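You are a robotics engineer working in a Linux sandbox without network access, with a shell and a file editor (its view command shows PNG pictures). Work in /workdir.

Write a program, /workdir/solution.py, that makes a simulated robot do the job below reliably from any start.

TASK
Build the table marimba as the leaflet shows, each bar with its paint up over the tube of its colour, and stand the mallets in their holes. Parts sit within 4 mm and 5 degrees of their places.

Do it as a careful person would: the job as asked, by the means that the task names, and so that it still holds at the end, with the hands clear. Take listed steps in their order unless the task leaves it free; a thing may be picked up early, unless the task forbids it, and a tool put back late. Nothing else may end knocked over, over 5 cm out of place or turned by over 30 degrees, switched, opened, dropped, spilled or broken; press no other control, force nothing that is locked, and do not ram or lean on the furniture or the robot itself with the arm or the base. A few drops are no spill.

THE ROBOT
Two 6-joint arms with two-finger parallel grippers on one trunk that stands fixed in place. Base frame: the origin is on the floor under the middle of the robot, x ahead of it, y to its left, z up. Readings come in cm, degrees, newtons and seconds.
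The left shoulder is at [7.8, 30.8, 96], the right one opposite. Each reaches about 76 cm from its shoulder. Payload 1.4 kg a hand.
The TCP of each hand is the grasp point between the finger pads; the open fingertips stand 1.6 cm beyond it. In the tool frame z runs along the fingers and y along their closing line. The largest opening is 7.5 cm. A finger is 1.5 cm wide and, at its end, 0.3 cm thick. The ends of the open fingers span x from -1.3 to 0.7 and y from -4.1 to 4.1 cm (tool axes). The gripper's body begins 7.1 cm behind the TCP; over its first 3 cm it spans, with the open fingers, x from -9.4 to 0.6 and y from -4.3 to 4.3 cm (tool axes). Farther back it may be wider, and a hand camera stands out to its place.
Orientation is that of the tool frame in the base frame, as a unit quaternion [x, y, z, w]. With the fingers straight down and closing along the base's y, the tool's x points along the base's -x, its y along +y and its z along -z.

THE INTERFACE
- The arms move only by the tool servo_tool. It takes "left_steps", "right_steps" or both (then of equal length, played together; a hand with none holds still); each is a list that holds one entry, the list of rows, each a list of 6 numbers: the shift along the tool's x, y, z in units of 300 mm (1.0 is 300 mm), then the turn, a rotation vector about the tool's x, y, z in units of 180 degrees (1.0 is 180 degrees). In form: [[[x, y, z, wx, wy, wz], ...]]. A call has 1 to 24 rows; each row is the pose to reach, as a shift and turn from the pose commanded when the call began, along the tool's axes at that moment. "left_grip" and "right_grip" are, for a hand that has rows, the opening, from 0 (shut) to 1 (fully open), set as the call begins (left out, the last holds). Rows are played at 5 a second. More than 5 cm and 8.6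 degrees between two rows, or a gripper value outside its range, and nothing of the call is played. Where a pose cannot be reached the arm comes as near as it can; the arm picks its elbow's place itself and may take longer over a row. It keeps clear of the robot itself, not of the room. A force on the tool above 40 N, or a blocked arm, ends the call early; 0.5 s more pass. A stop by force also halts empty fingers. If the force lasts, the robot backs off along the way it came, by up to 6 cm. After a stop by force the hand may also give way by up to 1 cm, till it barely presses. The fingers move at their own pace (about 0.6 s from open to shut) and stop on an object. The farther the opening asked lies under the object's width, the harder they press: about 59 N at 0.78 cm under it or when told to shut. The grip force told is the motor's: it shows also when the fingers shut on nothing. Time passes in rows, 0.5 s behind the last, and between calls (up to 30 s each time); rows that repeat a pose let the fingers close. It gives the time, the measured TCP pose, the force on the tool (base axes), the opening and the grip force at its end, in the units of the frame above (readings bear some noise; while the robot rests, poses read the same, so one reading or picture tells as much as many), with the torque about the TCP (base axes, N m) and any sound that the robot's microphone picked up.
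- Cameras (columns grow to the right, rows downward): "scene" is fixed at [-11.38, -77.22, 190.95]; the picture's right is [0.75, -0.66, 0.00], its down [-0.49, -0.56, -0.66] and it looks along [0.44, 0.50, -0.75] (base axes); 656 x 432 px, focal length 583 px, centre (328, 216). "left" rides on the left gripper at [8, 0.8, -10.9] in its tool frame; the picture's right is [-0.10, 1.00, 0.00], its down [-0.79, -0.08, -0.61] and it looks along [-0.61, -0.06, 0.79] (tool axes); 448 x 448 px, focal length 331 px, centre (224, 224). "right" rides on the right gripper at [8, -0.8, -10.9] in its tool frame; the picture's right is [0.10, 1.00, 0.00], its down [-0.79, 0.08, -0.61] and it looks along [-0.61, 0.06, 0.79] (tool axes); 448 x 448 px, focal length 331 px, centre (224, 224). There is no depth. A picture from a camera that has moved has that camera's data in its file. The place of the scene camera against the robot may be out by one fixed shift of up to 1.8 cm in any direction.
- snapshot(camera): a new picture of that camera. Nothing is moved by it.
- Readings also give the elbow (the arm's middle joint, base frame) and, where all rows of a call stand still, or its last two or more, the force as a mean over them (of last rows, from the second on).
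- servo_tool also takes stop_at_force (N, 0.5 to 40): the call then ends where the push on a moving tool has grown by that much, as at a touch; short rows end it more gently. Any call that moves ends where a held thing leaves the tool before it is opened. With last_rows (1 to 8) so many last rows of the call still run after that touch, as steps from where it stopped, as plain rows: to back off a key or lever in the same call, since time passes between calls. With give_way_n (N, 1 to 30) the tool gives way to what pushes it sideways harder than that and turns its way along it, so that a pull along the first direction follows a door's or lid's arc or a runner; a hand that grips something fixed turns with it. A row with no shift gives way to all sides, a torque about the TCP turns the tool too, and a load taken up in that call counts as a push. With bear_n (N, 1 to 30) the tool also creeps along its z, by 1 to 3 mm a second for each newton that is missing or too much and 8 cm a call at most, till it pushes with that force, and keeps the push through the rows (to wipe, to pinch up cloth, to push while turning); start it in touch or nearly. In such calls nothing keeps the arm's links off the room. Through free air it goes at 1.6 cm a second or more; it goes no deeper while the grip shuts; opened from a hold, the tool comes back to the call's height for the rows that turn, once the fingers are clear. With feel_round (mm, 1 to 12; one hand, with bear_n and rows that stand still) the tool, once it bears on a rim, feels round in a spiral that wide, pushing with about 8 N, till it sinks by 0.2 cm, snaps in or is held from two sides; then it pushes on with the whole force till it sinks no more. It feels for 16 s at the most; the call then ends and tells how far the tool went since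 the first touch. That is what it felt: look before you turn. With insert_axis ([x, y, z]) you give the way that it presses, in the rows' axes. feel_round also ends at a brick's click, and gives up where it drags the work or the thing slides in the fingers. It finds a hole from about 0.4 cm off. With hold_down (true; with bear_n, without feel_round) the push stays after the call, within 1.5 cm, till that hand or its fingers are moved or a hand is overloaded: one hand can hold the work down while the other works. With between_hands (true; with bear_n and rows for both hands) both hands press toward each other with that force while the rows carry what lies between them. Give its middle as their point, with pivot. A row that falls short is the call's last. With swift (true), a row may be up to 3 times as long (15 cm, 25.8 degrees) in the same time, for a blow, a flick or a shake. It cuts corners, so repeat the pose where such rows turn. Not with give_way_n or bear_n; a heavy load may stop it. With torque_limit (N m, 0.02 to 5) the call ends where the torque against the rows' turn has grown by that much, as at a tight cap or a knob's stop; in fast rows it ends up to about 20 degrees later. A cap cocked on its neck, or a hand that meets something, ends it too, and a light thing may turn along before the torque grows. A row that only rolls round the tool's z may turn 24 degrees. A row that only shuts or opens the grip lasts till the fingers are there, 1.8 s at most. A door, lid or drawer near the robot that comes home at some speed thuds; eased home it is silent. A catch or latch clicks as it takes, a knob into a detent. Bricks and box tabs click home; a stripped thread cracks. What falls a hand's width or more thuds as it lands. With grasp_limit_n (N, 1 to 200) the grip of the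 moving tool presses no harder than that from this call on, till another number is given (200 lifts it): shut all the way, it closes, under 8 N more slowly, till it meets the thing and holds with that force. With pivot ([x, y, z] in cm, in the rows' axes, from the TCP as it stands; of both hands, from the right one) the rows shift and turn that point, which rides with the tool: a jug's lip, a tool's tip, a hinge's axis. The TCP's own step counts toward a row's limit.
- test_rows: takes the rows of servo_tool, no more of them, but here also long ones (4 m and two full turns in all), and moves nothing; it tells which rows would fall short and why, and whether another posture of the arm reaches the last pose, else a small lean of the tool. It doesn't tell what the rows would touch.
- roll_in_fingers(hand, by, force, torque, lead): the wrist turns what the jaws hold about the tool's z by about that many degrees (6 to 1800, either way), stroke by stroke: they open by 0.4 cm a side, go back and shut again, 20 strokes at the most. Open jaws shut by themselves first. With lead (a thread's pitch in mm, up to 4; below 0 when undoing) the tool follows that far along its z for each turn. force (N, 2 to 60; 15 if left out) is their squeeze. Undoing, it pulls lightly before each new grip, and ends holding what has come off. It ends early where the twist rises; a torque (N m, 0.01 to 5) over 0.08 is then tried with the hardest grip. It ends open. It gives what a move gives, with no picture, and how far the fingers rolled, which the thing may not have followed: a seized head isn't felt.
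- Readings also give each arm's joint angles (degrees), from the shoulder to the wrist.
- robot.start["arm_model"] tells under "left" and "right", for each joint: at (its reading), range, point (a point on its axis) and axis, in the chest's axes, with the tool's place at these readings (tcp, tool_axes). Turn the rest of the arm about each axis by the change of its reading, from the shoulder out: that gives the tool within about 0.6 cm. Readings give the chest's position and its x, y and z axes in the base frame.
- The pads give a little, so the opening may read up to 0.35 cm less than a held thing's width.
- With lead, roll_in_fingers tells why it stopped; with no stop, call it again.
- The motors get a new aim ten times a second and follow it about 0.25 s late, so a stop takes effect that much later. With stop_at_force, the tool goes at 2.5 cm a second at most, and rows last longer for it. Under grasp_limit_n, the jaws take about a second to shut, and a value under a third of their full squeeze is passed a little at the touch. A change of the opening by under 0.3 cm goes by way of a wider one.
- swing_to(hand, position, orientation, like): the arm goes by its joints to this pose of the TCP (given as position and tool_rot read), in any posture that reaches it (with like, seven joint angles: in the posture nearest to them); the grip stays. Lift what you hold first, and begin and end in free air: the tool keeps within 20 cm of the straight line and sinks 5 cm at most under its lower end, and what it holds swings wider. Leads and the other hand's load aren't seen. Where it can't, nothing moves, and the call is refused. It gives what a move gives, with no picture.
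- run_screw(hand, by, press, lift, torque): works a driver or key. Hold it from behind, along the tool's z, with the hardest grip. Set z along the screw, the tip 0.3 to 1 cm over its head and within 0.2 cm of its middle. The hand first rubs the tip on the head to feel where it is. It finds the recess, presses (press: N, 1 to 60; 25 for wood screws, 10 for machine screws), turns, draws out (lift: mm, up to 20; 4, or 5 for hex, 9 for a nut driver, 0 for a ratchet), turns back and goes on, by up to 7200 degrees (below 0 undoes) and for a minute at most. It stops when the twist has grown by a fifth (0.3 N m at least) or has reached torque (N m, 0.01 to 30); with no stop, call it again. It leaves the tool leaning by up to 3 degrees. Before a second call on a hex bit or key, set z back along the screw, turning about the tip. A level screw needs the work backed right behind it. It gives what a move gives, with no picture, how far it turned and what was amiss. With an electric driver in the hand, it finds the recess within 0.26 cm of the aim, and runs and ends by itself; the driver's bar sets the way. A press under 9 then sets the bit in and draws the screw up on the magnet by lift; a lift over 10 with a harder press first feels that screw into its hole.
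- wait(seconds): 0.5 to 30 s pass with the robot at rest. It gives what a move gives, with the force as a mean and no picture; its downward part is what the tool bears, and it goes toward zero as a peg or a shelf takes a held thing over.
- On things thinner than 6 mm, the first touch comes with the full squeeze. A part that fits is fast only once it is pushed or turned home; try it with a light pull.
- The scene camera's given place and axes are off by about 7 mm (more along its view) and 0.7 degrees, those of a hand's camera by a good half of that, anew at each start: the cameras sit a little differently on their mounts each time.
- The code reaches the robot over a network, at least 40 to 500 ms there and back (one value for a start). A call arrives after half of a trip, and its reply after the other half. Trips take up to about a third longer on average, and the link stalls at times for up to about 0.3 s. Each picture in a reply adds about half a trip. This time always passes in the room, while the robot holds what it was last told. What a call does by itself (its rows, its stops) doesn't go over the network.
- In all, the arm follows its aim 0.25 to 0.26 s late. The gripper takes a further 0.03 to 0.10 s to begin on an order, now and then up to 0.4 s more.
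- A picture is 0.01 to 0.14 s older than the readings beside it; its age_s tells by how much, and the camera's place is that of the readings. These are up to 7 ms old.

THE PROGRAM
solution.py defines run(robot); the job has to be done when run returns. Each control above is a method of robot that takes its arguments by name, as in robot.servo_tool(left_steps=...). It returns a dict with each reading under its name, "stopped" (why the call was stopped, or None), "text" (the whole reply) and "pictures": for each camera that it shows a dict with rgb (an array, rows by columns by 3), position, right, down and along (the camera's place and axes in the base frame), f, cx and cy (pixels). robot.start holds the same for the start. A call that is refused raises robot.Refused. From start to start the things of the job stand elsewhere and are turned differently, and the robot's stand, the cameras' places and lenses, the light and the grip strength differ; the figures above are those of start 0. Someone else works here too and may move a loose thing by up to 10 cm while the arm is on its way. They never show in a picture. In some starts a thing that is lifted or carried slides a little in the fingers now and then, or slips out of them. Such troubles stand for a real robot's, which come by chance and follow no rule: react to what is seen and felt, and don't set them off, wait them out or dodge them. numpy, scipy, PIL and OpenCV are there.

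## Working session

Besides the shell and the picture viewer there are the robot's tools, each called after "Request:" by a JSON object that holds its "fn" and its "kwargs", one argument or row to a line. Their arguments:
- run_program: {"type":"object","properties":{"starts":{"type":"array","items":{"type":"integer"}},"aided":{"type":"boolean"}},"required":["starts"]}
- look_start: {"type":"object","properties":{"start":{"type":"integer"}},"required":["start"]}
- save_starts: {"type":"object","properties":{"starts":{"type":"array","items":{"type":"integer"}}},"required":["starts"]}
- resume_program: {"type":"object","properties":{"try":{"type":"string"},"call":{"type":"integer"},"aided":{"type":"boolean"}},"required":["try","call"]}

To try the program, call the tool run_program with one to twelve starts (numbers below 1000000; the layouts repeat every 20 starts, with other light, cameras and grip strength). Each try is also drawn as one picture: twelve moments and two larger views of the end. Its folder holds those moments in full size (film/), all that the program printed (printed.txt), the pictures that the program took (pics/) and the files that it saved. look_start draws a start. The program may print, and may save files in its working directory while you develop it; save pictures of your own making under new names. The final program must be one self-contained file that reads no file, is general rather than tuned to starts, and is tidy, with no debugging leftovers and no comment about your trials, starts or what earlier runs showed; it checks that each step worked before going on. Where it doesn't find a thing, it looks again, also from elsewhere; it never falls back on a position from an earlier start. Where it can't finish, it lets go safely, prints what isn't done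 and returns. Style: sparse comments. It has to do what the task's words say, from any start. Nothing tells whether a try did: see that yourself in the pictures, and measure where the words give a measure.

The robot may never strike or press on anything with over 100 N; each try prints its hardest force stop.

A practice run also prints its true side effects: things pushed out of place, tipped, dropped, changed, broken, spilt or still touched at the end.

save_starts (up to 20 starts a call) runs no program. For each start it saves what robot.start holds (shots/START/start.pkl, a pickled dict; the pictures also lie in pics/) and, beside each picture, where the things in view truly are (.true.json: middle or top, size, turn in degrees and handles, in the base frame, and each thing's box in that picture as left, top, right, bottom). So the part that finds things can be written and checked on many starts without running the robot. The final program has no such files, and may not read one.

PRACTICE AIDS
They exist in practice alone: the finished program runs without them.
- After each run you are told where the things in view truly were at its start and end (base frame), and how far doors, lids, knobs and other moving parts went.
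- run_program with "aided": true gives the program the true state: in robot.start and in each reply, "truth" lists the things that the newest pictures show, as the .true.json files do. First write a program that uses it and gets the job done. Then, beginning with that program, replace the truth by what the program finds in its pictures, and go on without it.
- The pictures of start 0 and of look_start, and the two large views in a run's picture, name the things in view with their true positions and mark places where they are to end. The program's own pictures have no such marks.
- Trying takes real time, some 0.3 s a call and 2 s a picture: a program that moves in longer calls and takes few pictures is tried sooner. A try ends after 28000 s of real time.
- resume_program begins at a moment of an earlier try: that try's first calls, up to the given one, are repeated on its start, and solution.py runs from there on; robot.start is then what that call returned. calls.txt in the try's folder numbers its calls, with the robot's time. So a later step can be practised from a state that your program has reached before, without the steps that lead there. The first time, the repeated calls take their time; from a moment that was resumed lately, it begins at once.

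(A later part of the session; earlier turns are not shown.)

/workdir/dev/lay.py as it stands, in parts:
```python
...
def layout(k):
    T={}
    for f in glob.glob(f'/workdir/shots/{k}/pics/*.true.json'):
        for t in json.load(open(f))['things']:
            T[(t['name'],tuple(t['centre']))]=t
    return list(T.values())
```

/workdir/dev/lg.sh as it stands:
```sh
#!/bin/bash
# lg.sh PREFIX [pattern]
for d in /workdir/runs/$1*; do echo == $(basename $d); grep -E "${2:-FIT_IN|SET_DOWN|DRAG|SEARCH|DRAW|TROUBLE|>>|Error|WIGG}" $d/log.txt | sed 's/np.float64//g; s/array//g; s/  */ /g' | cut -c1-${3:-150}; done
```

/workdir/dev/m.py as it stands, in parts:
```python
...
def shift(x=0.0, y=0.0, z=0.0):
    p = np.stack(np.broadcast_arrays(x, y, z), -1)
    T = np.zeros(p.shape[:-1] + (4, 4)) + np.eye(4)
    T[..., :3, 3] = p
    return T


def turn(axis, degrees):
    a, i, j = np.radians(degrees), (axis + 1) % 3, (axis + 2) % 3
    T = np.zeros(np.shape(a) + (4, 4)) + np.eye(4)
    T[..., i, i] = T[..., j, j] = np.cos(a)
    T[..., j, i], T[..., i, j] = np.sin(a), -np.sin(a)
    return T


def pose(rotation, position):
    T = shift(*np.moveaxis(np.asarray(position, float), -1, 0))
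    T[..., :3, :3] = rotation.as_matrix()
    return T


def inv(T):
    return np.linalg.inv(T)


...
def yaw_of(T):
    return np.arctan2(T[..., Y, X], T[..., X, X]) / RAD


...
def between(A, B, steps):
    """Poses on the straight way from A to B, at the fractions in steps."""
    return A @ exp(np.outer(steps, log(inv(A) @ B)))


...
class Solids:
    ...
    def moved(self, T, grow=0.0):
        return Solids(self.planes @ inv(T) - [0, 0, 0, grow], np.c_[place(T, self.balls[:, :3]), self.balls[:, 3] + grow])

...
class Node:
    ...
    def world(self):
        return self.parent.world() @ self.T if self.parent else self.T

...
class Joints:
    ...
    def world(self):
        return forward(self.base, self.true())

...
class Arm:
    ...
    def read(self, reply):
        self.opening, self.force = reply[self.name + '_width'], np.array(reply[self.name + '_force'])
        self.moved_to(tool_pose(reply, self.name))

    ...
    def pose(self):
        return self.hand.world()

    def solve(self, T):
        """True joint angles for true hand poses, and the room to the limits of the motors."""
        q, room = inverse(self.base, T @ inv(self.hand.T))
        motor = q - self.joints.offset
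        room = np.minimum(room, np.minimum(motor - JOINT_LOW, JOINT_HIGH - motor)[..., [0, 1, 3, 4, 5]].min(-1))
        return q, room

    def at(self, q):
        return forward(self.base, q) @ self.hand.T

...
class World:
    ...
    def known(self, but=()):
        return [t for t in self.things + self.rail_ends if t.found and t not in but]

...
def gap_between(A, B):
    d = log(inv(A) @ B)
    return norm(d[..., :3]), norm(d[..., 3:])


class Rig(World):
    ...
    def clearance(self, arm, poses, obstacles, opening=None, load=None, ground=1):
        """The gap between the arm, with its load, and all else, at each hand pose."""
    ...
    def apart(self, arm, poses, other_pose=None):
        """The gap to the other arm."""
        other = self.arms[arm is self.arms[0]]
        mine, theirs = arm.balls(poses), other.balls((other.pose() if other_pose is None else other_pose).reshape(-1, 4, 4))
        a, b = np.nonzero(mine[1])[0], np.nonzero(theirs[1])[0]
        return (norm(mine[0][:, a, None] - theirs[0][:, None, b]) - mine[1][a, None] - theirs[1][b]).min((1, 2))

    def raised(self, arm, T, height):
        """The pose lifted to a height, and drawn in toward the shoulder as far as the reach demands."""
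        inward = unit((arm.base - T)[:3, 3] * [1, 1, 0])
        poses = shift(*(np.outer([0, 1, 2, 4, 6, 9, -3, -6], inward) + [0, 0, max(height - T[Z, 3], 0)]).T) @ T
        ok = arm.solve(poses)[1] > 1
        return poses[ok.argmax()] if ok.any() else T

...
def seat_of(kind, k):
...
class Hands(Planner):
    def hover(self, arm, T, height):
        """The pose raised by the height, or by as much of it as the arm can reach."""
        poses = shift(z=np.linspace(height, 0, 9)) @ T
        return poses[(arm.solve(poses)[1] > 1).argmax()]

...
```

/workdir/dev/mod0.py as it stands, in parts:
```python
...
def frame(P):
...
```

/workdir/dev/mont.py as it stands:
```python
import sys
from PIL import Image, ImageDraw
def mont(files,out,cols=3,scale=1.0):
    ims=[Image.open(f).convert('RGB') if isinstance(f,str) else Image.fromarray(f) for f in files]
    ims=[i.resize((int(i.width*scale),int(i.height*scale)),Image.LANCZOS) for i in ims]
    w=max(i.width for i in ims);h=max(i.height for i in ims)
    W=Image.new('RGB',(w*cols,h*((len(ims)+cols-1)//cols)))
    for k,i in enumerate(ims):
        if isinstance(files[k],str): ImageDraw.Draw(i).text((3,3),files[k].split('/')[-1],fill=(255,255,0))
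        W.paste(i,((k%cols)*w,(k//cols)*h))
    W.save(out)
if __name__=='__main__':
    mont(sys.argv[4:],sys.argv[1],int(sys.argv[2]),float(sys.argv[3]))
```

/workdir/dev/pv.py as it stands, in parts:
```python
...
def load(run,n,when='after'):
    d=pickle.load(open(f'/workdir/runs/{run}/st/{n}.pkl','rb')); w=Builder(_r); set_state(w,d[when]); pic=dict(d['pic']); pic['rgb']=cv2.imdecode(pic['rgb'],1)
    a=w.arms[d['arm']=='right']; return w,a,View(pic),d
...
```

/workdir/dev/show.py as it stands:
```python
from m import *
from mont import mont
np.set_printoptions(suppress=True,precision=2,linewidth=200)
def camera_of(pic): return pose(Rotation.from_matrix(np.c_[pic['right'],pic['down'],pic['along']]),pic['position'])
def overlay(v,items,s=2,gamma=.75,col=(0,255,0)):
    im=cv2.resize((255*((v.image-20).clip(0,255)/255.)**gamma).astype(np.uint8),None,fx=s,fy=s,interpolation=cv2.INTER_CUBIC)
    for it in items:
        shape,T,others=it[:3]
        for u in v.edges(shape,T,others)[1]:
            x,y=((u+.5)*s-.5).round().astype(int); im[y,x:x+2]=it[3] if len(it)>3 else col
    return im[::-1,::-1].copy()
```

View /workdir/runs/016_start0/film.png

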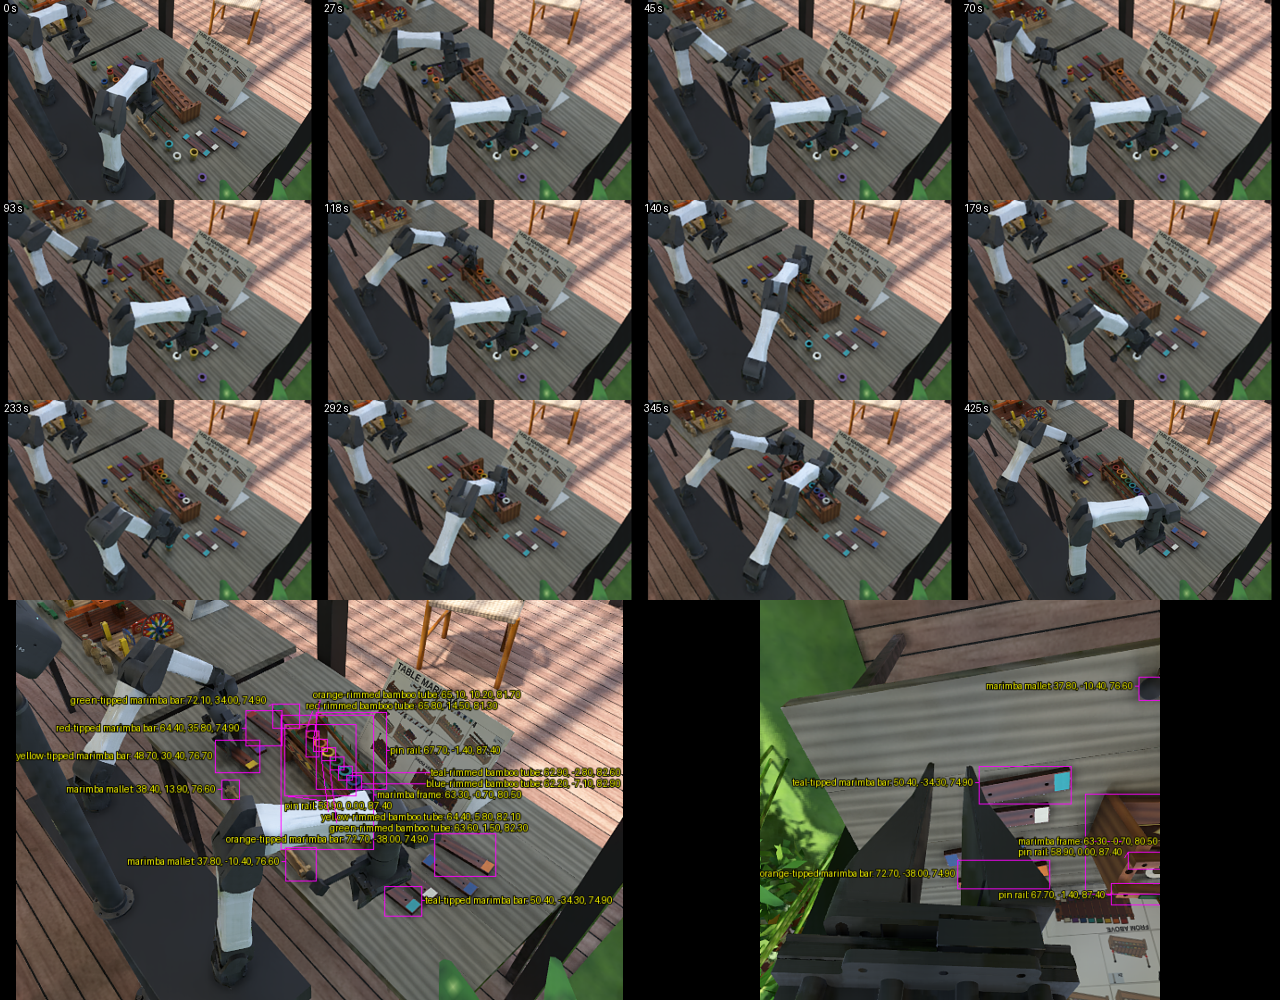

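```bash
cd /workdir/dev && ./lg.sh 016 "" 170; tail -32 ../runs/016_start0/log.txt | head -14 | cut -c1-330
```

```text
== 016_start0
[19 t=33] DRAW_IN 
[19 t=33] FIT_IN orange tube at [44.14 24.71 74.45] left score 1.01 tilt 44 hold [-0.54 -0.31 7. ] goal [64.96 9.49 78.36] yaw -50
[41 t=59] FIT_IN green tube at [43.08 47.78 74.21] left score 0.97 tilt 48 hold [-0.63 0.23 5.86] goal [63.6 0.75 79.22] yaw -10
[64 t=89] FIT_IN red tube at [45.36 32.21 74.19] left score 0.89 tilt 52 hold [-0.7 -0.12 7.75] goal [65.99 13.67 77.2 ] yaw -60
[90 t=119] FIT_IN yellow tube at [ 43.49 -38.92 74.1 ] right score 0.75 tilt 56 hold [-0.73 0.13 6.12] goal [64.47 5.01 78.74] yaw 40
[115 t=152] WIGGLE [ 0.27 0.32 -0.01] [([-2.1, -1.2, -0.2])]
[127 t=163] WIGGLE [ 0.39 0.32 -0. ] [([-2.8, -1.4, 1. ])]
[137 t=174] FIT_IN white tube at [ 37.03 -34.22 74.19] right score 1.16 tilt 28 hold [-0.37 0.21 4.11] goal [ 60.41 -16.72 81.09] yaw 40
[159 t=201] FIT_IN purple tube at [ 37.81 -49.6 74.17] right score 1.06 tilt 36 hold [-0.46 -0.26 4.29] goal [ 61.18 -12.36 80.87] yaw 10
[181 t=230] FIT_IN teal tube at [ 38.05 -27.44 74.2 ] right score 1.00 tilt 44 hold [-0.4 0.48 5.26] goal [62.68 -3.69 79.8 ] yaw 80
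[201 t=254] WIGGLE [ 0.03 -0.03 -0.54] [([-1.5, -1.1, -0.2])]
[205 t=259] FIT_IN blue tube at [39.38 30.32 74.19] right score 0.80 tilt 56 hold [-0.13 -0.73 4.57] goal [61.9 -8.04 80.35] yaw -40
[229 t=289] WIGGLE [-0.05 0.03 -0.55] [([ 0.2, -0.7, -0.4])]
[233 t=293] FIT_IN rail at [44.42 -1.79 74.11] left score 0.94 tilt 55 hold [-0.65 15.33 3.55] goal [67.46 -2.38 85.24] yaw -13 & right score 1.10 tilt 40 hold [ -0.51 -1
[270 t=330] WIGGLE [ 0.61 -0.14 -0.06 -0.3 -0.06 -0.08] [([-0.4, -1. , 0.3]), ([0. , 0.5, 0.4])]
[290 t=345] FIT_IN rail at [48.99 -1.69 74.08] left score 1.15 tilt 34 hold [-0.45 15.42 3.81] goal [58.68 -0.78 85.24] yaw -7 & right score 1.16 tilt 31 hold [ -0.41 -15
[326 t=379] WIGGLE [ 0.04 0.05 -0.34 0.02 0.09 -0.5 ] [([ 2.9, -0.5, 0.2]), ([-2.1, -0.8, -0.8])]
[338 t=389] WIGGLE [ 0.1 -0.03 -0.58 0.02 0.01 -0.51] [([ 2.5, -0.5, -0.4]), ([-2.3, -0.1, -0.3])]
[343 t=394] FIT_IN yellow bar at [50.88 34.61 74.13] left score 0.67 tilt 45 hold [ 1.25 -0. 1.72] goal [64.28 4.92 87.13] yaw 170
[348 t=405] TROUBLE the yellow bar has moved ['fit_in:1291', 'take:1208', 'watch:1189']
[350 t=408] SEARCH yellow bar
[352 t=413] FIT_IN yellow bar at [49.33 29.64 74.14] left score 0.71 tilt 45 hold [-1.25 0. 1.72] goal [64.28 4.94 87.13] yaw -10
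[362 t=425] TROUBLE no free way for the left arm ['fit_in:1295', 'carry:1261', 'travel:988']
 raise RuntimeError('still holding')
RuntimeError: still holding
== 016_start8
[20 t=37] DRAW_IN 
[20 t=37] FIT_IN orange tube at [35.86 38.81 74.19] left score 1.18 tilt 24 hold [-0.24 -0.28 7.17] goal [57.95 23.44 78.12] yaw -62
[42 t=67] FIT_IN green tube at [37.53 63.53 74.27] left score 1.18 tilt 24 hold [-0.36 0.06 6.08] goal [57.59 14.63 79.29] yaw -2
[65 t=101] FIT_IN red tube at [38.92 52.79 74.29] left score 1.11 tilt 28 hold [-0.42 -0.07 7.99] goal [57.77 27.87 77.32] yaw 38
[87 t=131] WIGGLE [ 0.02 -0. -0.56] [([ 3.7, -0.6, 0.6])]
[91 t=137] FIT_IN yellow tube at [ 37.26 -23.03 74.25] left score 1.01 tilt 36 hold [-0.18 0.5 6.35] goal [57.55 19.13 78.9 ] yaw 8
[115 t=172] FIT_IN teal tube at [ 33.97 -11.39 74.28] left score 1.13 tilt 28 hold [0.21 0.37 5.4 ] goal [57.22 10.37 79.94] yaw 68
[137 t=204] FIT_IN white tube at [ 34.33 -17.15 74.37] right score 1.13 tilt 32 hold [-0.45 0.16 4.08] goal [56.78 -2.78 81.28] yaw 48
[160 t=237] FIT_IN blue tube at [33.74 46.71 74.17] left score 1.10 tilt 32 hold [-0.45 -0.16 4.83] goal [57.19 6.03 80.36] yaw -72
[187 t=275] FIT_IN purple tube at [ 38.69 -30.05 74.18] right score 1.02 tilt 40 hold [-0.54 -0.2 4.25] goal [57. 1.7 80.87] yaw 38
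[208 t=308] WIGGLE [ 0.03 0.08 -0.46] [([ 1.7, 1.4, -0.8])]
[212 t=313] FIT_IN rail at [40.67 14.78 74.1 ] left score 1.17 tilt 34 hold [-0.45 15.42 3.81] goal [61.87 12.62 85.24] yaw -4 & right score 1.04 tilt 46 hold [ -0.58 -15
[247 t=355] FIT_IN rail at [44.44 15.34 74.11] left score 1.19 tilt 31 hold [-0.41 15.42 3.83] goal [52.96 12.89 85.28] yaw 1 & right score 1.14 tilt 31 hold [ -0.41 -15.
[277 t=390] WIGGLE [ 0.1 -0.05 -0.61 0.26 -0. -0.03] [([1.3, 1.3, 0.5]), ([-3. , -1.5, -0.1])]
[294 t=407] FIT_IN yellow bar at [45.28 51.22 74.13] left score 1.12 tilt 25 hold [0. 0. 1.88] goal [57.61 19.37 87.16] yaw 179
[319 t=446] SET_DOWN purple bar at [51.89 45.66 74.14] yaw -84 left score 0.86 tilt 15 hold [0. 0. 1.89] goal [40. 38. 74.15] yaw -15
[337 t=475] SET_DOWN purple bar at [39.97 38.02 74.19] yaw -15 left score 0.90 tilt 25 hold [-2.5 0. 1.88] goal [44. 30. 74.17] yaw -30
[347 t=490] TROUBLE no free way for the left arm ['set_down:1268', 'carry:1261', 'travel:988']
 raise RuntimeError('still holding')
RuntimeError: still holding
  File "solution.py", line 1574, in g
    try: return f(w, *a, **k)
                ~^^^^^^^^^^^^
  File "solution.py", line 1295, in fit_in
    self.carry(arms[0], self.frame.world() @ shift(z=seat.entry) @ seat.pose)
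    ~~~~~~~~~~^^^^^^^^^^^^^^^^^^^^^^^^^^^^^^^^^^^^^^^^^^^^^^^^^^^^^^^^^^^^^^^
  File "solution.py", line 1261, in carry
    self.travel(arm, self.hover(arm, goal @ inv(arm.held.T), 1.8))
    ~~~~~~~~~~~^^^^^^^^^^^^^^^^^^^^^^^^^^^^^^^^^^^^^^^^^^^^^^^^^^^
  File "solution.py", line 988, in travel
    raise Trouble(f'no free way for the {arm.name} arm')
<run_path>.Trouble: no free way for the left arm

During handling of the above exception, another exception occurred:
```

```bash
cd /workdir/dev && cat off.py pv.py build.py ed.py | head -120; grep -E "hover|DOWN|WIGG|DEEP|RESULT" ../runs/016_start0/log.txt | sed 's/np.float64//g; s/array//g; s/  */ /g' | cut -c1-150 | sed -n '15,34p;58,100p'
```

```text
exec(open('/workdir/dev/pv.py').read().split("if __name__")[0])
from lay import layout
def world_of(k,cls=None):
    w=(cls or Hands)(_r); w.table.T=shift(z=74.3); n={'rail':0,'mallet':0}
    L=layout(k); fy=[t for t in L if t['name']=='marimba frame'][0]['centre'][1]
    for t in L:
        nm=t['name']; x,y,_=t['centre']; yaw=t.get('yaw',t.get('turn',t.get('yaw_deg')))
        if nm=='marimba frame': w.frame.set_on(w.table,shift(x,y)@turn(Z,yaw+90),0,0)
        elif nm=='pin rail': w.rails[n['rail']].set_on(w.table,shift(x,y)@turn(Z,yaw+90),0,0); n['rail']+=1
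        elif nm=='marimba mallet':
            T=shift(x,y)@turn(Z,yaw+(90 if y>fy else -90)); i=n['mallet']; n['mallet']+=1
            w.mallets[i].set_on(w.table,T@STANCES['mallet'],0,0); w.rests[i].set_on(w.table,T,0,0)
        elif 'tube' in nm: w.tubes[PAINTS.index(nm.split('-')[0])].set_on(w.table,shift(x,y),0,0)
        elif 'tipped' in nm: w.bars[PAINTS.index(nm.split('-')[0])].set_on(w.table,shift(x,y)@turn(Z,yaw+90),0,0)
    return w
if __name__=='__main__':
    print(layout(0)[0].keys())
    for k in range(20):
        w=world_of(k)
        for t in w.tubes: t.set_on(w.frame,seat_of('tube',t.number).pose,0,0)
        out=[]
        for r in sorted([r for r in w.rails if r.found],key=lambda r:r.T[0,3]):
            out.append([(round(float(p.score),2),round(180-lean_of(p.hold))) for p in w.pin_plan(r,w.frame.world()@seat_of('rail',0).pose)])
        print(k,w.frame.T[:2,3],round(yaw_of(w.frame.T)),out,'green/orange x',[round(w.bars[i].T[0,3]) for i in (3,1)],len(w.missing()))
"""pv.py RUN n n n [-r]: overlays of logged pictures (-r: digest again with the current code)"""
import sys,pickle,time,glob
exec(open('/workdir/dev/m.py').read()); exec(open('/workdir/dev/hooks.py').read()); DEV['offline']=True
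from mont import mont
from show import overlay
class R: pass
_r=R(); _r.start=pickle.load(open('/workdir/shots/0/start.pkl','rb'))
import builtins
def say(*a): print(*a)
def load(run,n,when='after'):
    d=pickle.load(open(f'/workdir/runs/{run}/st/{n}.pkl','rb')); w=Builder(_r); set_state(w,d[when]); pic=dict(d['pic']); pic['rgb']=cv2.imdecode(pic['rgb'],1)
    a=w.arms[d['arm']=='right']; return w,a,View(pic),d
def picture(run,n,redo=False,s=2):
    w,a,v,d=load(run,n,'before' if redo else 'after')
    if redo:
        t0=time.time(); seen=w.digest(a,v,[w.things[i] for i in d['wanted']]); print(n,f'{time.time()-t0:.1f}s',fits_text(w,v,seen))
    else: seen=[(w.things+w.rail_ends)[i] for i in d['seen']]; a.fingers_seen=99; w.find_fingers(a,v)
    eye=inv(a.camera.world())
    im=overlay(v,[(t.shape,eye@t.world(),w.blinds(a,v,t),(0,255,0) if t in seen else (255,0,255)) for t in w.known()],s)
    cv2.putText(im,f'{run} {n}',(5,20),0,.6,(255,255,0),1); return im
if __name__=='__main__':
    redo='-r' in sys.argv; s=1 if '-s' in sys.argv else 2; ims=[]
    for x in sys.argv[1:]:
        if '_start' in x: run=x
        elif x[0]!='-': ims.append(picture(run,int(x),redo,s))
    mont(ims,'/workdir/tmp/a.png',4 if s==1 else 2,1)
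import glob,sys
def source(): return ''.join(open(f).read() for f in sorted(glob.glob('/workdir/dev/src/[a-z]_*.py')))
open('/workdir/dev/m.py','w').write(source())
if len(sys.argv)>1:
    s=source()
    if sys.argv[1]!='final': s+='\n\n'+open('/workdir/dev/hooks.py').read()+'\n\n'+''.join(open('/workdir/dev/'+f).read() for f in sys.argv[1:] if f!='dev')
    open('/workdir/solution.py','w').write(s)
def sub(f,a,b,n=1):
    import glob
    f=glob.glob(f'/workdir/dev/src/{f}*')[0] if len(f)==1 else '/workdir/dev/'+f
    s=open(f).read(); assert a in s,(f,a); open(f,'w').write(s.replace(a,b,n))
def cut(f,a,b,new):
    """replaces from a up to (not including) b"""
    import glob
    f=glob.glob(f'/workdir/dev/src/{f}*')[0] if len(f)==1 else '/workdir/dev/'+f
    s=open(f).read(); i=s.index(a); j=s.index(b,i+1) if b else len(s); open(f,'w').write(s[:i]+new+s[j:])
[86 t=114] DOWN red tube 0 [-0.06 0.08 -0.92] [([-1.7, -0.4, -0.6])]
[87 t=116] DEEP [-0.05 -0.06 1.41] [([ 0.3, -0.5, 0.4])]
[90 t=119] RESULT red tube [-0. 0.01 -0.01 -0.11 0.05 0. ]
[105 t=142] hover 1.1 [-0.24 -0.01 5.73]
[107 t=143] hover 0.7 [-0.13 0.12 5.85]
[109 t=145] hover 0.6 [ 0.1 -0.13 5.57]
[111 t=146] hover 0.6 [0.21 0.04 5.71]
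[113 t=149] DOWN yellow tube 0 [0.14 0.55 0.01] [([-0.2, 1.1, 2.7])]
[115 t=152] WIGGLE [ 0.27 0.32 -0.01] [([-2.1, -1.2, -0.2])]
[117 t=154] hover 1.1 [0.22 0.19 6.38]
[119 t=155] hover 0.7 [0.18 0.06 5.84]
[121 t=156] hover 0.6 [-0.1 -0.45 4.82]
[123 t=158] hover 0.6 [-0.22 0.03 5.33]
[125 t=160] DOWN yellow tube 1 [ 0.18 0.5 -0. ] [([0.6, 0.2, 1.7])]
[127 t=163] WIGGLE [ 0.39 0.32 -0. ] [([-2.8, -1.4, 1. ])]
[129 t=165] hover 1.1 [0.21 0.24 6.19]
[131 t=166] hover 0.7 [0.08 0.02 5.32]
[133 t=169] DOWN yellow tube 2 [-0.01 -0.02 -0.79] [([ 1.7, 0.9, -0.5])]
[134 t=171] DEEP [-0.02 0.03 1.86] [([0.9, 0.1, 0.9])]
[137 t=174] RESULT yellow tube [ 0.01 0.02 -0. 0.18 0.07 0. ]
[233 t=293] RESULT blue tube [-0.03 0.03 0.01 -0.24 0.21 0. ]
[255 t=319] hover 1.1 [-0.19 0.08 2.51 0.37 0.08 2.54]
[258 t=321] hover 0.7 [-0.22 -0.14 1.92 -0.02 -0.11 1.92]
[261 t=322] hover 0.6 [-0.12 -0.15 1.6 0.15 -0.13 1.78]
[264 t=324] hover 0.6 [-0.08 0.03 1.6 -0.18 0.08 1.72]
[267 t=327] DOWN rail 0 [ 0.49 -0.03 -0.06 -0.17 0.04 -0.09] [([-0.1, 0.5, 1.3]), ([2.7, 1.6, 0.3])]
[270 t=330] WIGGLE [ 0.61 -0.14 -0.06 -0.3 -0.06 -0.08] [([-0.4, -1. , 0.3]), ([0. , 0.5, 0.4])]
[273 t=332] hover 1.1 [ 0.19 -0.08 2.29 -0.64 0. 2.17]
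[276 t=334] hover 0.7 [ 0.1 0.23 2.33 -0.23 0.28 2.01]
[279 t=336] hover 0.6 [ 0.23 0.01 2.05 -0.18 0.07 1.92]
[282 t=337] hover 0.6 [ 0.17 -0.04 2.06 -0.16 0.01 1.9 ]
[285 t=340] DOWN rail 1 [ 0.09 0.03 -0.51 0.04 0.06 -0.67] [([ 1.4, -0.3, -1. ]), ([ 0.1, -0.1, 0.9])]
[286 t=342] DEEP [ 0.1 -0.04 0.05 0.07 0.06 -0.05] [([0.9, 0.6, 1.8]), ([ 0. , -0.9, -0.6])]
[290 t=345] RESULT rail [ 0.04 0.03 0.02 -0.02 0.16 -0.13]
[311 t=368] hover 1.1 [0.1 0.05 2.44 0.05 0.07 2.39]
[314 t=369] hover 0.7 [-0.36 -0.02 1.69 0.08 0.03 1.86]
[317 t=371] hover 0.6 [-0.09 0.06 1.83 0.18 0.11 1.75]
[320 t=373] hover 0.6 [ 0.05 -0.26 1.84 -0.15 -0.23 2.01]
[323 t=376] DOWN rail 0 [ 0.18 0.07 -0.15 0.17 0.11 -0.03] [([-1.2, 0.7, 2.8]), ([-0.1, -0.2, 4.2])]
[326 t=379] WIGGLE [ 0.04 0.05 -0.34 0.02 0.09 -0.5 ] [([ 2.9, -0.5, 0.2]), ([-2.1, -0.8, -0.8])]
[329 t=381] hover 1.1 [-0.04 0.04 2.15 -0.16 0.08 2. ]
[332 t=383] hover 0.7 [-0.06 -0.01 2.03 0.02 0.04 2.07]
[335 t=386] DOWN rail 1 [ 0.07 -0.05 -0.35 0.06 -0.01 -0.18] [([-0.1, 1.2, 1.9]), ([-0.2, 0.9, 0.6])]
[338 t=389] WIGGLE [ 0.1 -0.03 -0.58 0.02 0.01 -0.51] [([ 2.5, -0.5, -0.4]), ([-2.3, -0.1, -0.3])]
[339 t=391] DEEP [ 0.03 -0.02 -0. 0.07 0.01 0.2 ] [([ 1.8, -0.5, 0.4]), ([1.1, 1.7, 0. ])]
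[343 t=394] RESULT rail [ 0.03 0.02 0.03 -0.07 0.22 -0.08]
 self.travel(arm, self.hover(arm, goal @ inv(arm.held.T), 1.8))
```

```bash
cd /workdir/dev && awk -F'[][ ]' '$2>=102 && $2<=134' ../runs/016_start0/log.txt | sed 's/np.float64//g; s/array//g; s/  */ /g; s/\[ /[/g; s/ \]/]/g' | cut -c1-215
```

```text
[102 t=140] mv right n=21 to [63.76 4.45 91.32] err [-0.33 -0.15 -1.] dq [-0.03 -0.12 1.84 -0.74 0.24 -0.14] last [0.48 0.78 0.76 -1.54 0.03 0.03] F [-3.3 -2.2 -0.4] w 3.67 
[103 t=140] PIC 44 right at [63.85 3.98 90.05] corr [0.26 -0.53 0.34 0.35 0.51 -0.71] 0.1s +frame 275 e0.84 c-0.2/0.0/2 s14 | +yellow tube 65 e0.93 c0.0/-0.9/13 s0 | +green tube 79 e0.99 c0.2/0.2/16 s4 | +orange tub
[104 t=142] mv right n=1 to [63.56 4.55 90.49] err [-0.12 0.01 -0.06] dq [0.08 -0.14 0.26 0.08 -0.11 -0.11] last [0.48 -1.26 2.3 -2.31 -0.15 -1.05] F [2.3 1.6 0.8] w 3.7 
[105 t=142] PIC 45 right at [63.38 4.59 90.27] corr [0.17 0. 0.09 0.01 0.18 -0.14] 0.1s +frame 274 e0.94 c-0.9/0.0/4 s6 | +yellow tube 68 e0.88 c0.0/-0.9/13 s0 | +green tube 76 e0.92 c0.2/0.3/16 s1 | +orange tube 66
[105 t=142] hover 1.1 [-0.24 -0.01 5.73]
[106 t=143] mv right n=1 to [63.59 4.55 90.08] err [-0.15 0.14 0.13] dq [0.12 -0.37 0.49 -0.24 0.2 0.06] last [-0.2 0.32 0.11 -0.74 0.27 0.12] F [-0.4 -0.2 -0.7] w 3.7 
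[107 t=143] PIC 46 right at [63.47 4.66 90.4] corr [-0.15 -0.01 -0.05 0.03 -0.01 -0.] 0.1s +frame 286 e0.86 c-1.0/0.0/4 s6 | +yellow tube 68 e0.93 c0.0/-0.9/13 s0 | +green tube 74 e0.93 c0.4/0.5/14 s1 | +orange tube
[107 t=143] hover 0.7 [-0.13 0.12 5.85]
[108 t=145] mv right n=1 to [63.57 4.53 89.97] err [0.11 -0.13 0.13] dq [-0.11 0.16 -0.68 0.62 -0.09 0.22] last [-0.13 0.29 0.39 -0.62 -0.06 -0.01] F [-0.1 0.1 -0.3] w 3.7 
[109 t=145] PIC 47 right at [63.66 4.41 90.12] corr [-0.01 0.04 -0. -0.04 -0.01 -0.02] 0.1s +frame 257 e0.93 c-1.0/0.0/4 s1 | +yellow tube 68 e0.91 c0.0/-0.9/13 s0 | +green tube 78 e0.95 c0.2/0.3/16 s1 | +orange tub
[109 t=145] hover 0.6 [0.1 -0.13 5.57]
[110 t=146] mv right n=1 to [63.57 4.53 89.97] err [0.18 0.06 0.41] dq [-0.07 0.11 -0.87 0.35 0.1 -0.11] last [0.07 -0.14 0.73 -0.76 0.15 -0.19] F [-0.3 -0.9 -0.3] w 3.7 
[111 t=146] PIC 48 right at [63.76 4.51 90.25] corr [0.14 -0.1 0.08 0.06 0.07 -0.09] 0.1s +frame 252 e0.94 c-1.0/0.0/3 s11 | +yellow tube 68 e0.91 c0.0/-0.9/13 s0 | +green tube 75 e0.91 c0.2/0.3/16 s1 | +orange tube
[111 t=146] hover 0.6 [0.21 0.04 5.71]
[112 t=149] mv right n=8 to [63.54 4.55 88.7] err [0.14 0.41 0.5] dq [0.22 -0.05 -0.27 -0.76 0.06 -0.] last [0. 0.07 0.21 -0.28 -0. -0.] F [-0.2 1.1 2.7] w 3.7 
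[113 t=149] PIC 49 right at [63.69 4.97 89.36] corr [-0.12 -0.04 -0.03 0.05 -0.05 -0.04] 0.1s +frame 297 e0.89 c0.5/0.0/6 s2 | +green tube 84 e0.95 c-0.0/0.1/16 s1 | +yellow tube 68 e0.96 c-0.1/-0.9/13 s0 | +orange 
[113 t=149] DOWN yellow tube 0 [0.14 0.55 0.01] [([-0.2, 1.1, 2.7])]
[114 t=152] mv right n=9 to [63.55 4.52 88.67] err [0.1 0.42 0.64] dq [0.3 -0.15 -0.47 -0.39 -0.24 -0.38] last [0.25 0.17 -0.32 0.16 -0.21 -0.14] F [-2.1 -1.2 -0.2] w 3.7 
[115 t=152] PIC 50 right at [63.78 4.72 89.33] corr [0.01 -0.22 0.03 0.07 -0.01 -0.] 0.1s +frame 277 e0.90 c0.1/0.0/5 s13 | +green tube 88 e0.93 c-0.0/0.0/16 s4 | +yellow tube 61 e0.96 c-0.1/-0.9/13 s0 | +orange tub
[115 t=152] WIGGLE [0.27 0.32 -0.01] [([-2.1, -1.2, -0.2])]
[116 t=154] mv right n=2 to [63.5 4.57 90.5] err [0.37 -0.06 0.57] dq [-0.2 0.3 -1.44 0.54 -0.07 -0.02] last [-0.05 -0.18 -1.34 2.1 0.15 0.16] F [1.2 0.3 -0.7] w 3.7 
[117 t=154] PIC 51 right at [63.76 4.61 90.91] corr [0.14 0.17 0.11 0. 0.16 -0.09] 0.1s +frame 231 e0.89 c-0.7/0.0/3 s6 | +yellow tube 68 e0.95 c0.0/-0.9/13 s0 | +green tube 65 e0.95 c0.7/0.8/12 s0 | +orange tube 75
[117 t=154] hover 1.1 [0.22 0.19 6.38]
[118 t=155] mv right n=1 to [63.56 4.49 90.07] err [0.19 0.03 0.13] dq [-0.17 0.35 -0.78 0.17 0.48 0.19] last [-0.08 0.06 1.38 -0.8 0.33 0.17] F [0.1 0.1 0.9] w 3.67 
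[119 t=155] PIC 52 right at [63.74 4.49 90.37] corr [-0.1 0.04 -0.07 -0.04 -0.02 -0.06] 0.1s +frame 268 e0.89 c-1.0/0.0/3 s4 | +yellow tube 68 e0.97 c0.0/-0.9/13 s0 | +green tube 74 e0.92 c0.4/0.5/14 s0 | +orange tu
[119 t=155] hover 0.7 [0.18 0.06 5.84]
[120 t=156] mv right n=1 to [63.55 4.49 89.97] err [-0.1 -0.32 -0.45] dq [-0.1 -0.18 1. -0.28 -0.38 -0.05] last [0.13 -0.11 0.95 -0.55 -0.28 -0.13] F [3. 1.8 -0.1] w 3.7 
[121 t=156] PIC 53 right at [63.45 4.13 89.36] corr [0.18 -0.11 0.1 0.03 0.13 -0.05] 0.1s +frame 291 e0.92 c0.4/0.0/8 s8 | +yellow tube 65 e0.88 c-0.1/-0.9/12 s0 | +green tube 88 e0.97 c0.0/0.1/16 s1 | +orange tube 
[121 t=156] hover 0.6 [-0.1 -0.45 4.82]
[122 t=158] mv right n=1 to [63.57 4.51 89.97] err [-0.23 0.07 -0.26] dq [0.2 -0.07 0.45 0.03 -0.17 0.1] last [0.11 0.13 -1.11 0.26 0.41 0.03] F [-1.7 -1. -1.] w 3.7 
[123 t=158] PIC 54 right at [63.37 4.6 89.87] corr [-0.14 -0.06 -0.03 0.08 -0.03 -0.03] 0.1s +frame 298 e0.90 c-0.2/0.0/5 s5 | +yellow tube 68 e0.96 c-0.0/-0.9/13 s0 | +green tube 81 e0.98 c0.1/0.2/16 s1 | +orange t
[123 t=158] hover 0.6 [-0.22 0.03 5.33]
[124 t=160] mv right n=7 to [63.54 4.52 88.68] err [0.26 0.36 0.59] dq [0.16 0.19 -0.94 -0.32 -0.06 -0.08] last [0. 0.07 0.21 -0.28 -0. -0.] F [0.6 0.2 1.7] w 3.67 
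[125 t=160] PIC 55 right at [63.74 4.89 89.34] corr [-0.03 0.07 -0.01 0.01 -0.01 -0.09] 0.1s +frame 282 e0.92 c0.4/0.0/6 s1 | +green tube 85 e0.93 c0.1/0.2/16 s0 | +yellow tube 68 e0.97 c-0.1/-0.9/13 s0 | +orange tu
[125 t=160] DOWN yellow tube 1 [0.18 0.5 -0.] [([0.6, 0.2, 1.7])]
[126 t=163] mv right n=9 to [63.56 4.49 88.66] err [0.19 0.42 0.62] dq [0.26 -0.18 -0.14 -1.02 -0.17 -0.01] last [0.25 0.17 -0.32 0.15 -0.21 -0.14] F [-2.8 -1.4 1.] w 3.67 
[127 t=163] PIC 56 right at [63.87 4.68 89.33] corr [0.01 -0.24 0.03 0.13 0.05 0.07] 0.1s +frame 275 e0.78 c0.1/0.0/5 s12 | +green tube 88 e0.91 c-0.1/0.0/16 s20 | +yellow tube 68 e0.95 c-0.0/-0.9/13 s0 | +orange tu
[127 t=163] WIGGLE [0.39 0.32 -0.] [([-2.8, -1.4, 1.])]
[128 t=165] mv right n=2 to [63.51 4.54 90.49] err [0.28 0.08 0.35] dq [-0.11 0.25 -0.8 -0.13 0.12 -0.14] last [-0.03 -0.13 -1.56 2.42 0.13 0.02] F [-1.7 -1.5 -0.1] w 3.67 
[129 t=165] PIC 57 right at [63.76 4.64 90.71] corr [0.15 0.05 0.1 0.02 0.13 -0.06] 0.1s +frame 239 e0.94 c-0.9/0.0/3 s3 | +yellow tube 68 e0.94 c0.0/-0.9/13 s0 | +green tube 72 e0.93 c0.6/0.8/12 s0 | +orange tube 7
[129 t=165] hover 1.1 [0.21 0.24 6.19]
[130 t=166] mv right n=1 to [63.56 4.5 90.07] err [0.11 -0.02 -0.33] dq [-0.03 0.33 0.18 -0.6 -0.11 0.01] last [-0. 0.06 0.86 -0.19 -0.06 0.11] F [0.2 1.2 1.2] w 3.7 
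[131 t=166] PIC 58 right at [63.66 4.51 89.86] corr [-0.1 0.04 -0.06 -0.04 -0.02 -0.03] 0.1s +frame 281 e0.90 c-0.8/0.0/4 s3 | +yellow tube 68 e0.94 c0.0/-0.8/13 s0 | +green tube 80 e0.93 c0.2/0.3/16 s0 | +orange tu
[131 t=166] hover 0.7 [0.08 0.02 5.32]
[132 t=169] mv right n=6 to [63.54 4.5 88.68] err [-0.02 0.08 -0.12] dq [0.01 0.03 0.3 -0.46 0.24 -0.04] last [0. 0.07 0.21 -0.28 -0. -0.] F [1.7 0.9 -0.5] w 3.67 
[133 t=169] PIC 59 right at [63.55 4.46 88.56] corr [0.05 -0.08 0.03 0.07 0.05 -0.1] 0.1s +frame 305 e0.84 c0.5/0.0/8 s2 | +green tube 87 e0.93 c-0.2/-0.2/16 s0 | +yellow tube 50 e0.84 c-0.3/-0.9/10 s0 | +orange tub
[133 t=169] DOWN yellow tube 2 [-0.01 -0.02 -0.79] [([1.7, 0.9, -0.5])]
[134 t=171] mv right n=5 to [63.53 4.52 86.17] err [-0.03 0.01 0.23] dq [0.22 -0.45 0.6 -0.48 -0.8 -0.09] last [0.01 0.28 0.31 -0.58 -0.01 0.01] F [0.9 0.1 0.9] w 3.7 
[134 t=171] DEEP [-0.02 0.03 1.86] [([0.9, 0.1, 0.9])]
```

```bash
cd /workdir/dev && python build.py && cat > r1.py <<'E'
exec(open('/workdir/dev/pv.py').read().split("if __name__")[0])
import os
for run,goalT in (('016_start0',None),('016_start8',(44,30,-30))):
    n=max(int(f[:-4]) for f in os.listdir(f'/workdir/runs/{run}/st'))
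    w,a,v,d=load(run,n); t=a.held; print(run,n,t.name,a.pose()[:3,3],t.world()[:3,3],w.table.T[2,3])
    if goalT is None:
        seat=seat_of('bar',t.number); G=w.frame.world()@shift(z=seat.entry)@seat.pose
        if abs(yaw_of(G)+10)>20: G=G@turn(Z,180)
    else: G=w.table.world()@shift(*goalT[:2])@turn(Z,goalT[2])
    goal=w.hover(a,G@inv(t.T),1.8); print('goal',goal[:3,3],a.solve(goal),'start',a.solve(a.pose()))
    obstacles=w.obstacles(); start=a.pose(); arm=a; opening=a.opening
    ends = w.clearance(arm, np.array([start, goal]), obstacles, opening, arm.held); print('ends',ends)
    low = min(start[Z, 3], goal[Z, 3])
    for height in [0, *np.arange(low + 2.5, 112, 2.5)]:
            up, over = w.raised(arm, start, height), w.raised(arm, goal, height)
            legs = [arm.solve(between(a, b, np.linspace(0, 1, 2 + int(gap_between(a, b)[0]))))[0] for a, b in ((start, up), (over, goal))]
            count = int(max(gap_between(up, over)[0] * 1.2, abs(legs[1][0] - legs[0][-1]).max() / 2)) + 2
            path = np.r_[legs[0], np.linspace(legs[0][-1], legs[1][0], count), legs[1]]
            poses = arm.at(path)
            steps = np.array(gap_between(poses[:-1], poses[1:]))
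            way = np.r_[0, np.cumsum(np.maximum(steps[0], steps[1] / 2))]
            wanted = np.minimum(2.2, np.minimum(ends[0] + 0.3 * np.maximum(way - 3, 0), ends[1] + 0.3 * np.maximum(way[-1] - way - 3, 0)))
            c=w.clearance(arm, poses, obstacles, opening, arm.held); k=(c-wanted).argmin()
            who=[o.name for o in w.known([t]) if w.clearance(arm,poses[k:k+1],o.shape.fences.moved(o.world()),opening,t)[0]<c[k]+1e-6]
            print(f'{height:.0f}',up[:3,3],over[:3,3],'k',k,len(path),poses[k][:3,3],f'{c[k]:.2f} {wanted[k]:.2f}',who[:2],w.apart(arm,poses).min())
E
python r1.py
```

```text
016_start0 173 yellow bar [48.87 31.09 77.52] [48.91 29.76 75.99] 74.14163667066867
goal [62.95  5.16 92.51] (array([-25.56,  54.66,  32.  ,  49.18,  10.29,  11.28]), np.float64(9.991526803776907)) start (array([  12.68,   53.41,   65.17,   73.12,  -43.97, -105.23]), np.float64(12.770727237461514))
ends [1.82 1.78]
0 [48.87 31.09 77.52] [62.95  5.16 92.51] k 41 64 [59.75 17.86 84.64] -1.36 2.20 ['red tube'] 44.656776415204014
80 [48.87 31.09 80.02] [62.95  5.16 92.51] k 40 66 [58.84 19.51 84.75] -1.22 2.20 ['red tube'] 44.656776415204014
83 [48.87 31.09 82.52] [62.95  5.16 92.51] k 43 68 [58.93 19.02 86.01] -1.27 2.20 ['red tube'] 44.656776415204014
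85 [48.87 31.09 85.02] [62.95  5.16 92.51] k 46 71 [58.78 19.05 86.99] -1.40 2.20 ['red tube'] 44.656776415204014
88 [48.87 31.09 87.52] [62.95  5.16 92.51] k 39 73 [56.24 23.37 87.01] -0.94 2.20 ['frame'] 44.656776415204014
90 [48.87 31.09 90.02] [62.95  5.16 92.51] k 42 76 [56.14 23.38 88.35] -0.95 2.20 ['frame'] 44.656776415204014
93 [46.87 31.04 92.52] [62.95  5.16 92.52] k 45 79 [55.18 23.75 89.76] -0.64 2.20 ['rail'] 44.65658642904637
95 [39.87 30.86 95.02] [62.95  5.16 95.02] k 57 87 [55.26 21.91 92.94] -0.11 2.20 ['rail'] 44.52332534621144
98 [48.87 31.09 77.52] [62.03  5.56 97.52] k 38 69 [59.13 19.44 86.78] -1.14 2.20 ['red tube'] 44.388083520258476
100 [48.87 31.09 77.52] [ 61.12   5.96 100.02] k 26 71 [56.03 24.91 83.59] -0.98 2.20 ['frame'] 44.389065102970335
103 [48.87 31.09 77.52] [ 59.29   6.76 102.52] k 30 74 [56.25 23.32 86.31] -0.99 2.20 ['frame'] 44.453285212172794
105 [48.87 31.09 77.52] [ 57.45   7.56 105.02] k 30 77 [55.58 23.35 87.59] -0.92 2.20 ['frame'] 44.49137672124161
108 [48.87 31.09 77.52] [ 54.7    8.76 107.52] k 32 81 [54.66 22.61 90.03] -0.59 2.20 ['rail'] 44.547803502472064
110 [48.87 31.09 77.52] [ 54.7    8.76 110.02] k 29 83 [55.2  23.73 89.7 ] -0.64 2.20 ['rail'] 44.5078624047956
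016_start8 157 purple bar [37.41 38.64 78.02] [39.93 37.99 76.27] 74.17436853849124
goal [41.74 31.31 77.71] (array([  5.17,  25.44, 110.79,  23.46, -14.08, -32.91]), np.float64(49.20686016674797)) start (array([ 18.42,  19.65, 118.96,  20.79, -12.96, -30.71]), np.float64(41.04065589027884))
ends [2.05 1.7 ]
0 [37.41 38.64 78.02] [41.74 31.31 77.71] k 9 16 [40.37 34.18 77.85] 0.24 1.75 ['frame'] 55.76561415293705
80 [37.41 38.64 80.21] [41.74 31.31 80.21] k 11 20 [40.37 34.18 80.24] 0.25 2.20 ['frame'] 55.40164683101023
83 [37.41 38.64 82.71] [41.74 31.31 82.71] k 17 24 [41.74 31.31 82.71] -0.11 2.20 ['frame'] 55.1174912515093
85 [37.41 38.64 85.21] [41.74 31.31 85.21] k 22 30 [41.74 31.31 84.28] -0.44 2.20 ['frame'] 54.90270194933277
88 [37.41 38.64 87.71] [41.74 31.31 87.71] k 27 35 [41.74 31.31 84.08] -0.44 2.20 ['frame'] 54.745763229750466
90 [37.41 38.64 90.21] [41.74 31.31 90.21] k 33 40 [41.74 31.31 83.48] -0.44 2.20 ['frame'] 54.63561721395017
93 [37.41 38.64 92.71] [41.74 31.31 92.71] k 37 44 [41.74 31.31 83.71] -0.44 2.20 ['frame'] 54.562778621186354
95 [37.41 38.64 95.21] [41.74 31.31 95.21] k 43 50 [41.74 31.31 83.55] -0.44 2.20 ['frame'] 54.52004011707723
98 [37.41 38.64 97.71] [41.74 31.31 97.71] k 48 55 [41.74 31.31 83.43] -0.44 2.20 ['frame'] 54.502900875982746
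100 [ 37.41  38.64 100.21] [ 41.74  31.31 100.21] k 53 60 [41.74 31.31 83.58] -0.44 2.20 ['frame'] 54.50235800280451
103 [ 37.41  38.64 102.71] [ 41.74  31.31 102.71] k 58 65 [41.74 31.31 83.48] -0.44 2.20 ['frame'] 54.502579606413896
105 [ 37.41  38.64 105.21] [ 41.74  31.31 105.21] k 63 70 [41.74 31.31 83.61] -0.44 2.20 ['frame'] 54.50237419262116
108 [ 37.41  38.64 107.71] [ 41.74  31.31 107.71] k 68 75 [41.74 31.31 83.52] -0.44 2.20 ['frame'] 54.50244229702554
110 [ 37.41  38.64 110.21] [ 41.74  31.31 110.21] k 73 80 [41.74 31.31 83.62] -0.44 2.20 ['frame'] 54.50240058611351
```

```bash
cd /workdir/dev && cat lay.py | head -20; python - <<'E'
from lay import layout
for k in range(20):
    L=layout(k)
    f=[t for t in L if t['name']=='marimba frame'][0]
    o=[t for t in L if not any(s in t['name'] for s in ('marimba','tube','rail'))]
    print(k,f['centre'],f.get('yaw'),[(t['name'],t['centre'],t.get('size'),t.get('yaw')) for t in o] if k<20 else '')
print(L[0])
E
```

```text
import json,glob,numpy as np
def layout(k):
    T={}
    for f in glob.glob(f'/workdir/shots/{k}/pics/*.true.json'):
        for t in json.load(open(f))['things']:
            T[(t['name'],tuple(t['centre']))]=t
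    return list(T.values())
0 [63.3, -0.7, 80.5] -99.0 []
1 [63.2, -1.2, 80.5] -84.0 []
2 [62.3, 1.1, 80.5] -86.0 []
3 [62.8, 0.8, 80.5] -100.0 []
4 [65.0, 4.2, 80.5] -81.0 []
5 [63.2, 6.4, 80.5] -94.0 []
6 [61.5, -2.1, 80.5] -87.0 []
7 [64.0, -0.5, 80.5] -98.0 []
8 [57.8, 11.9, 80.5] -92.0 []
9 [63.4, 0.3, 80.5] -93.0 []
10 [62.2, 8.4, 80.5] -98.0 []
11 [64.4, -2.2, 80.5] -104.0 []
12 [63.3, -3.6, 80.5] -97.0 []
13 [65.1, -1.1, 80.5] -73.0 []
14 [66.0, -1.8, 80.5] -104.0 []
15 [66.4, 0.2, 80.5] -85.0 []
16 [60.7, -0.8, 80.5] -87.0 []
17 [63.4, 1.8, 80.5] -83.0 []
18 [62.2, -3.0, 80.5] -86.0 []
19 [61.2, 0.8, 80.5] -85.0 []
{'name': 'marimba frame', 'centre': [61.2, 0.8, 80.5], 'size': [42.0, 15.3, 12.4], 'yaw': -85.0, 'tilt': 0, 'foot_top_z': [74.3, 86.7], 'box': [0, 255, 81, 364]}
```

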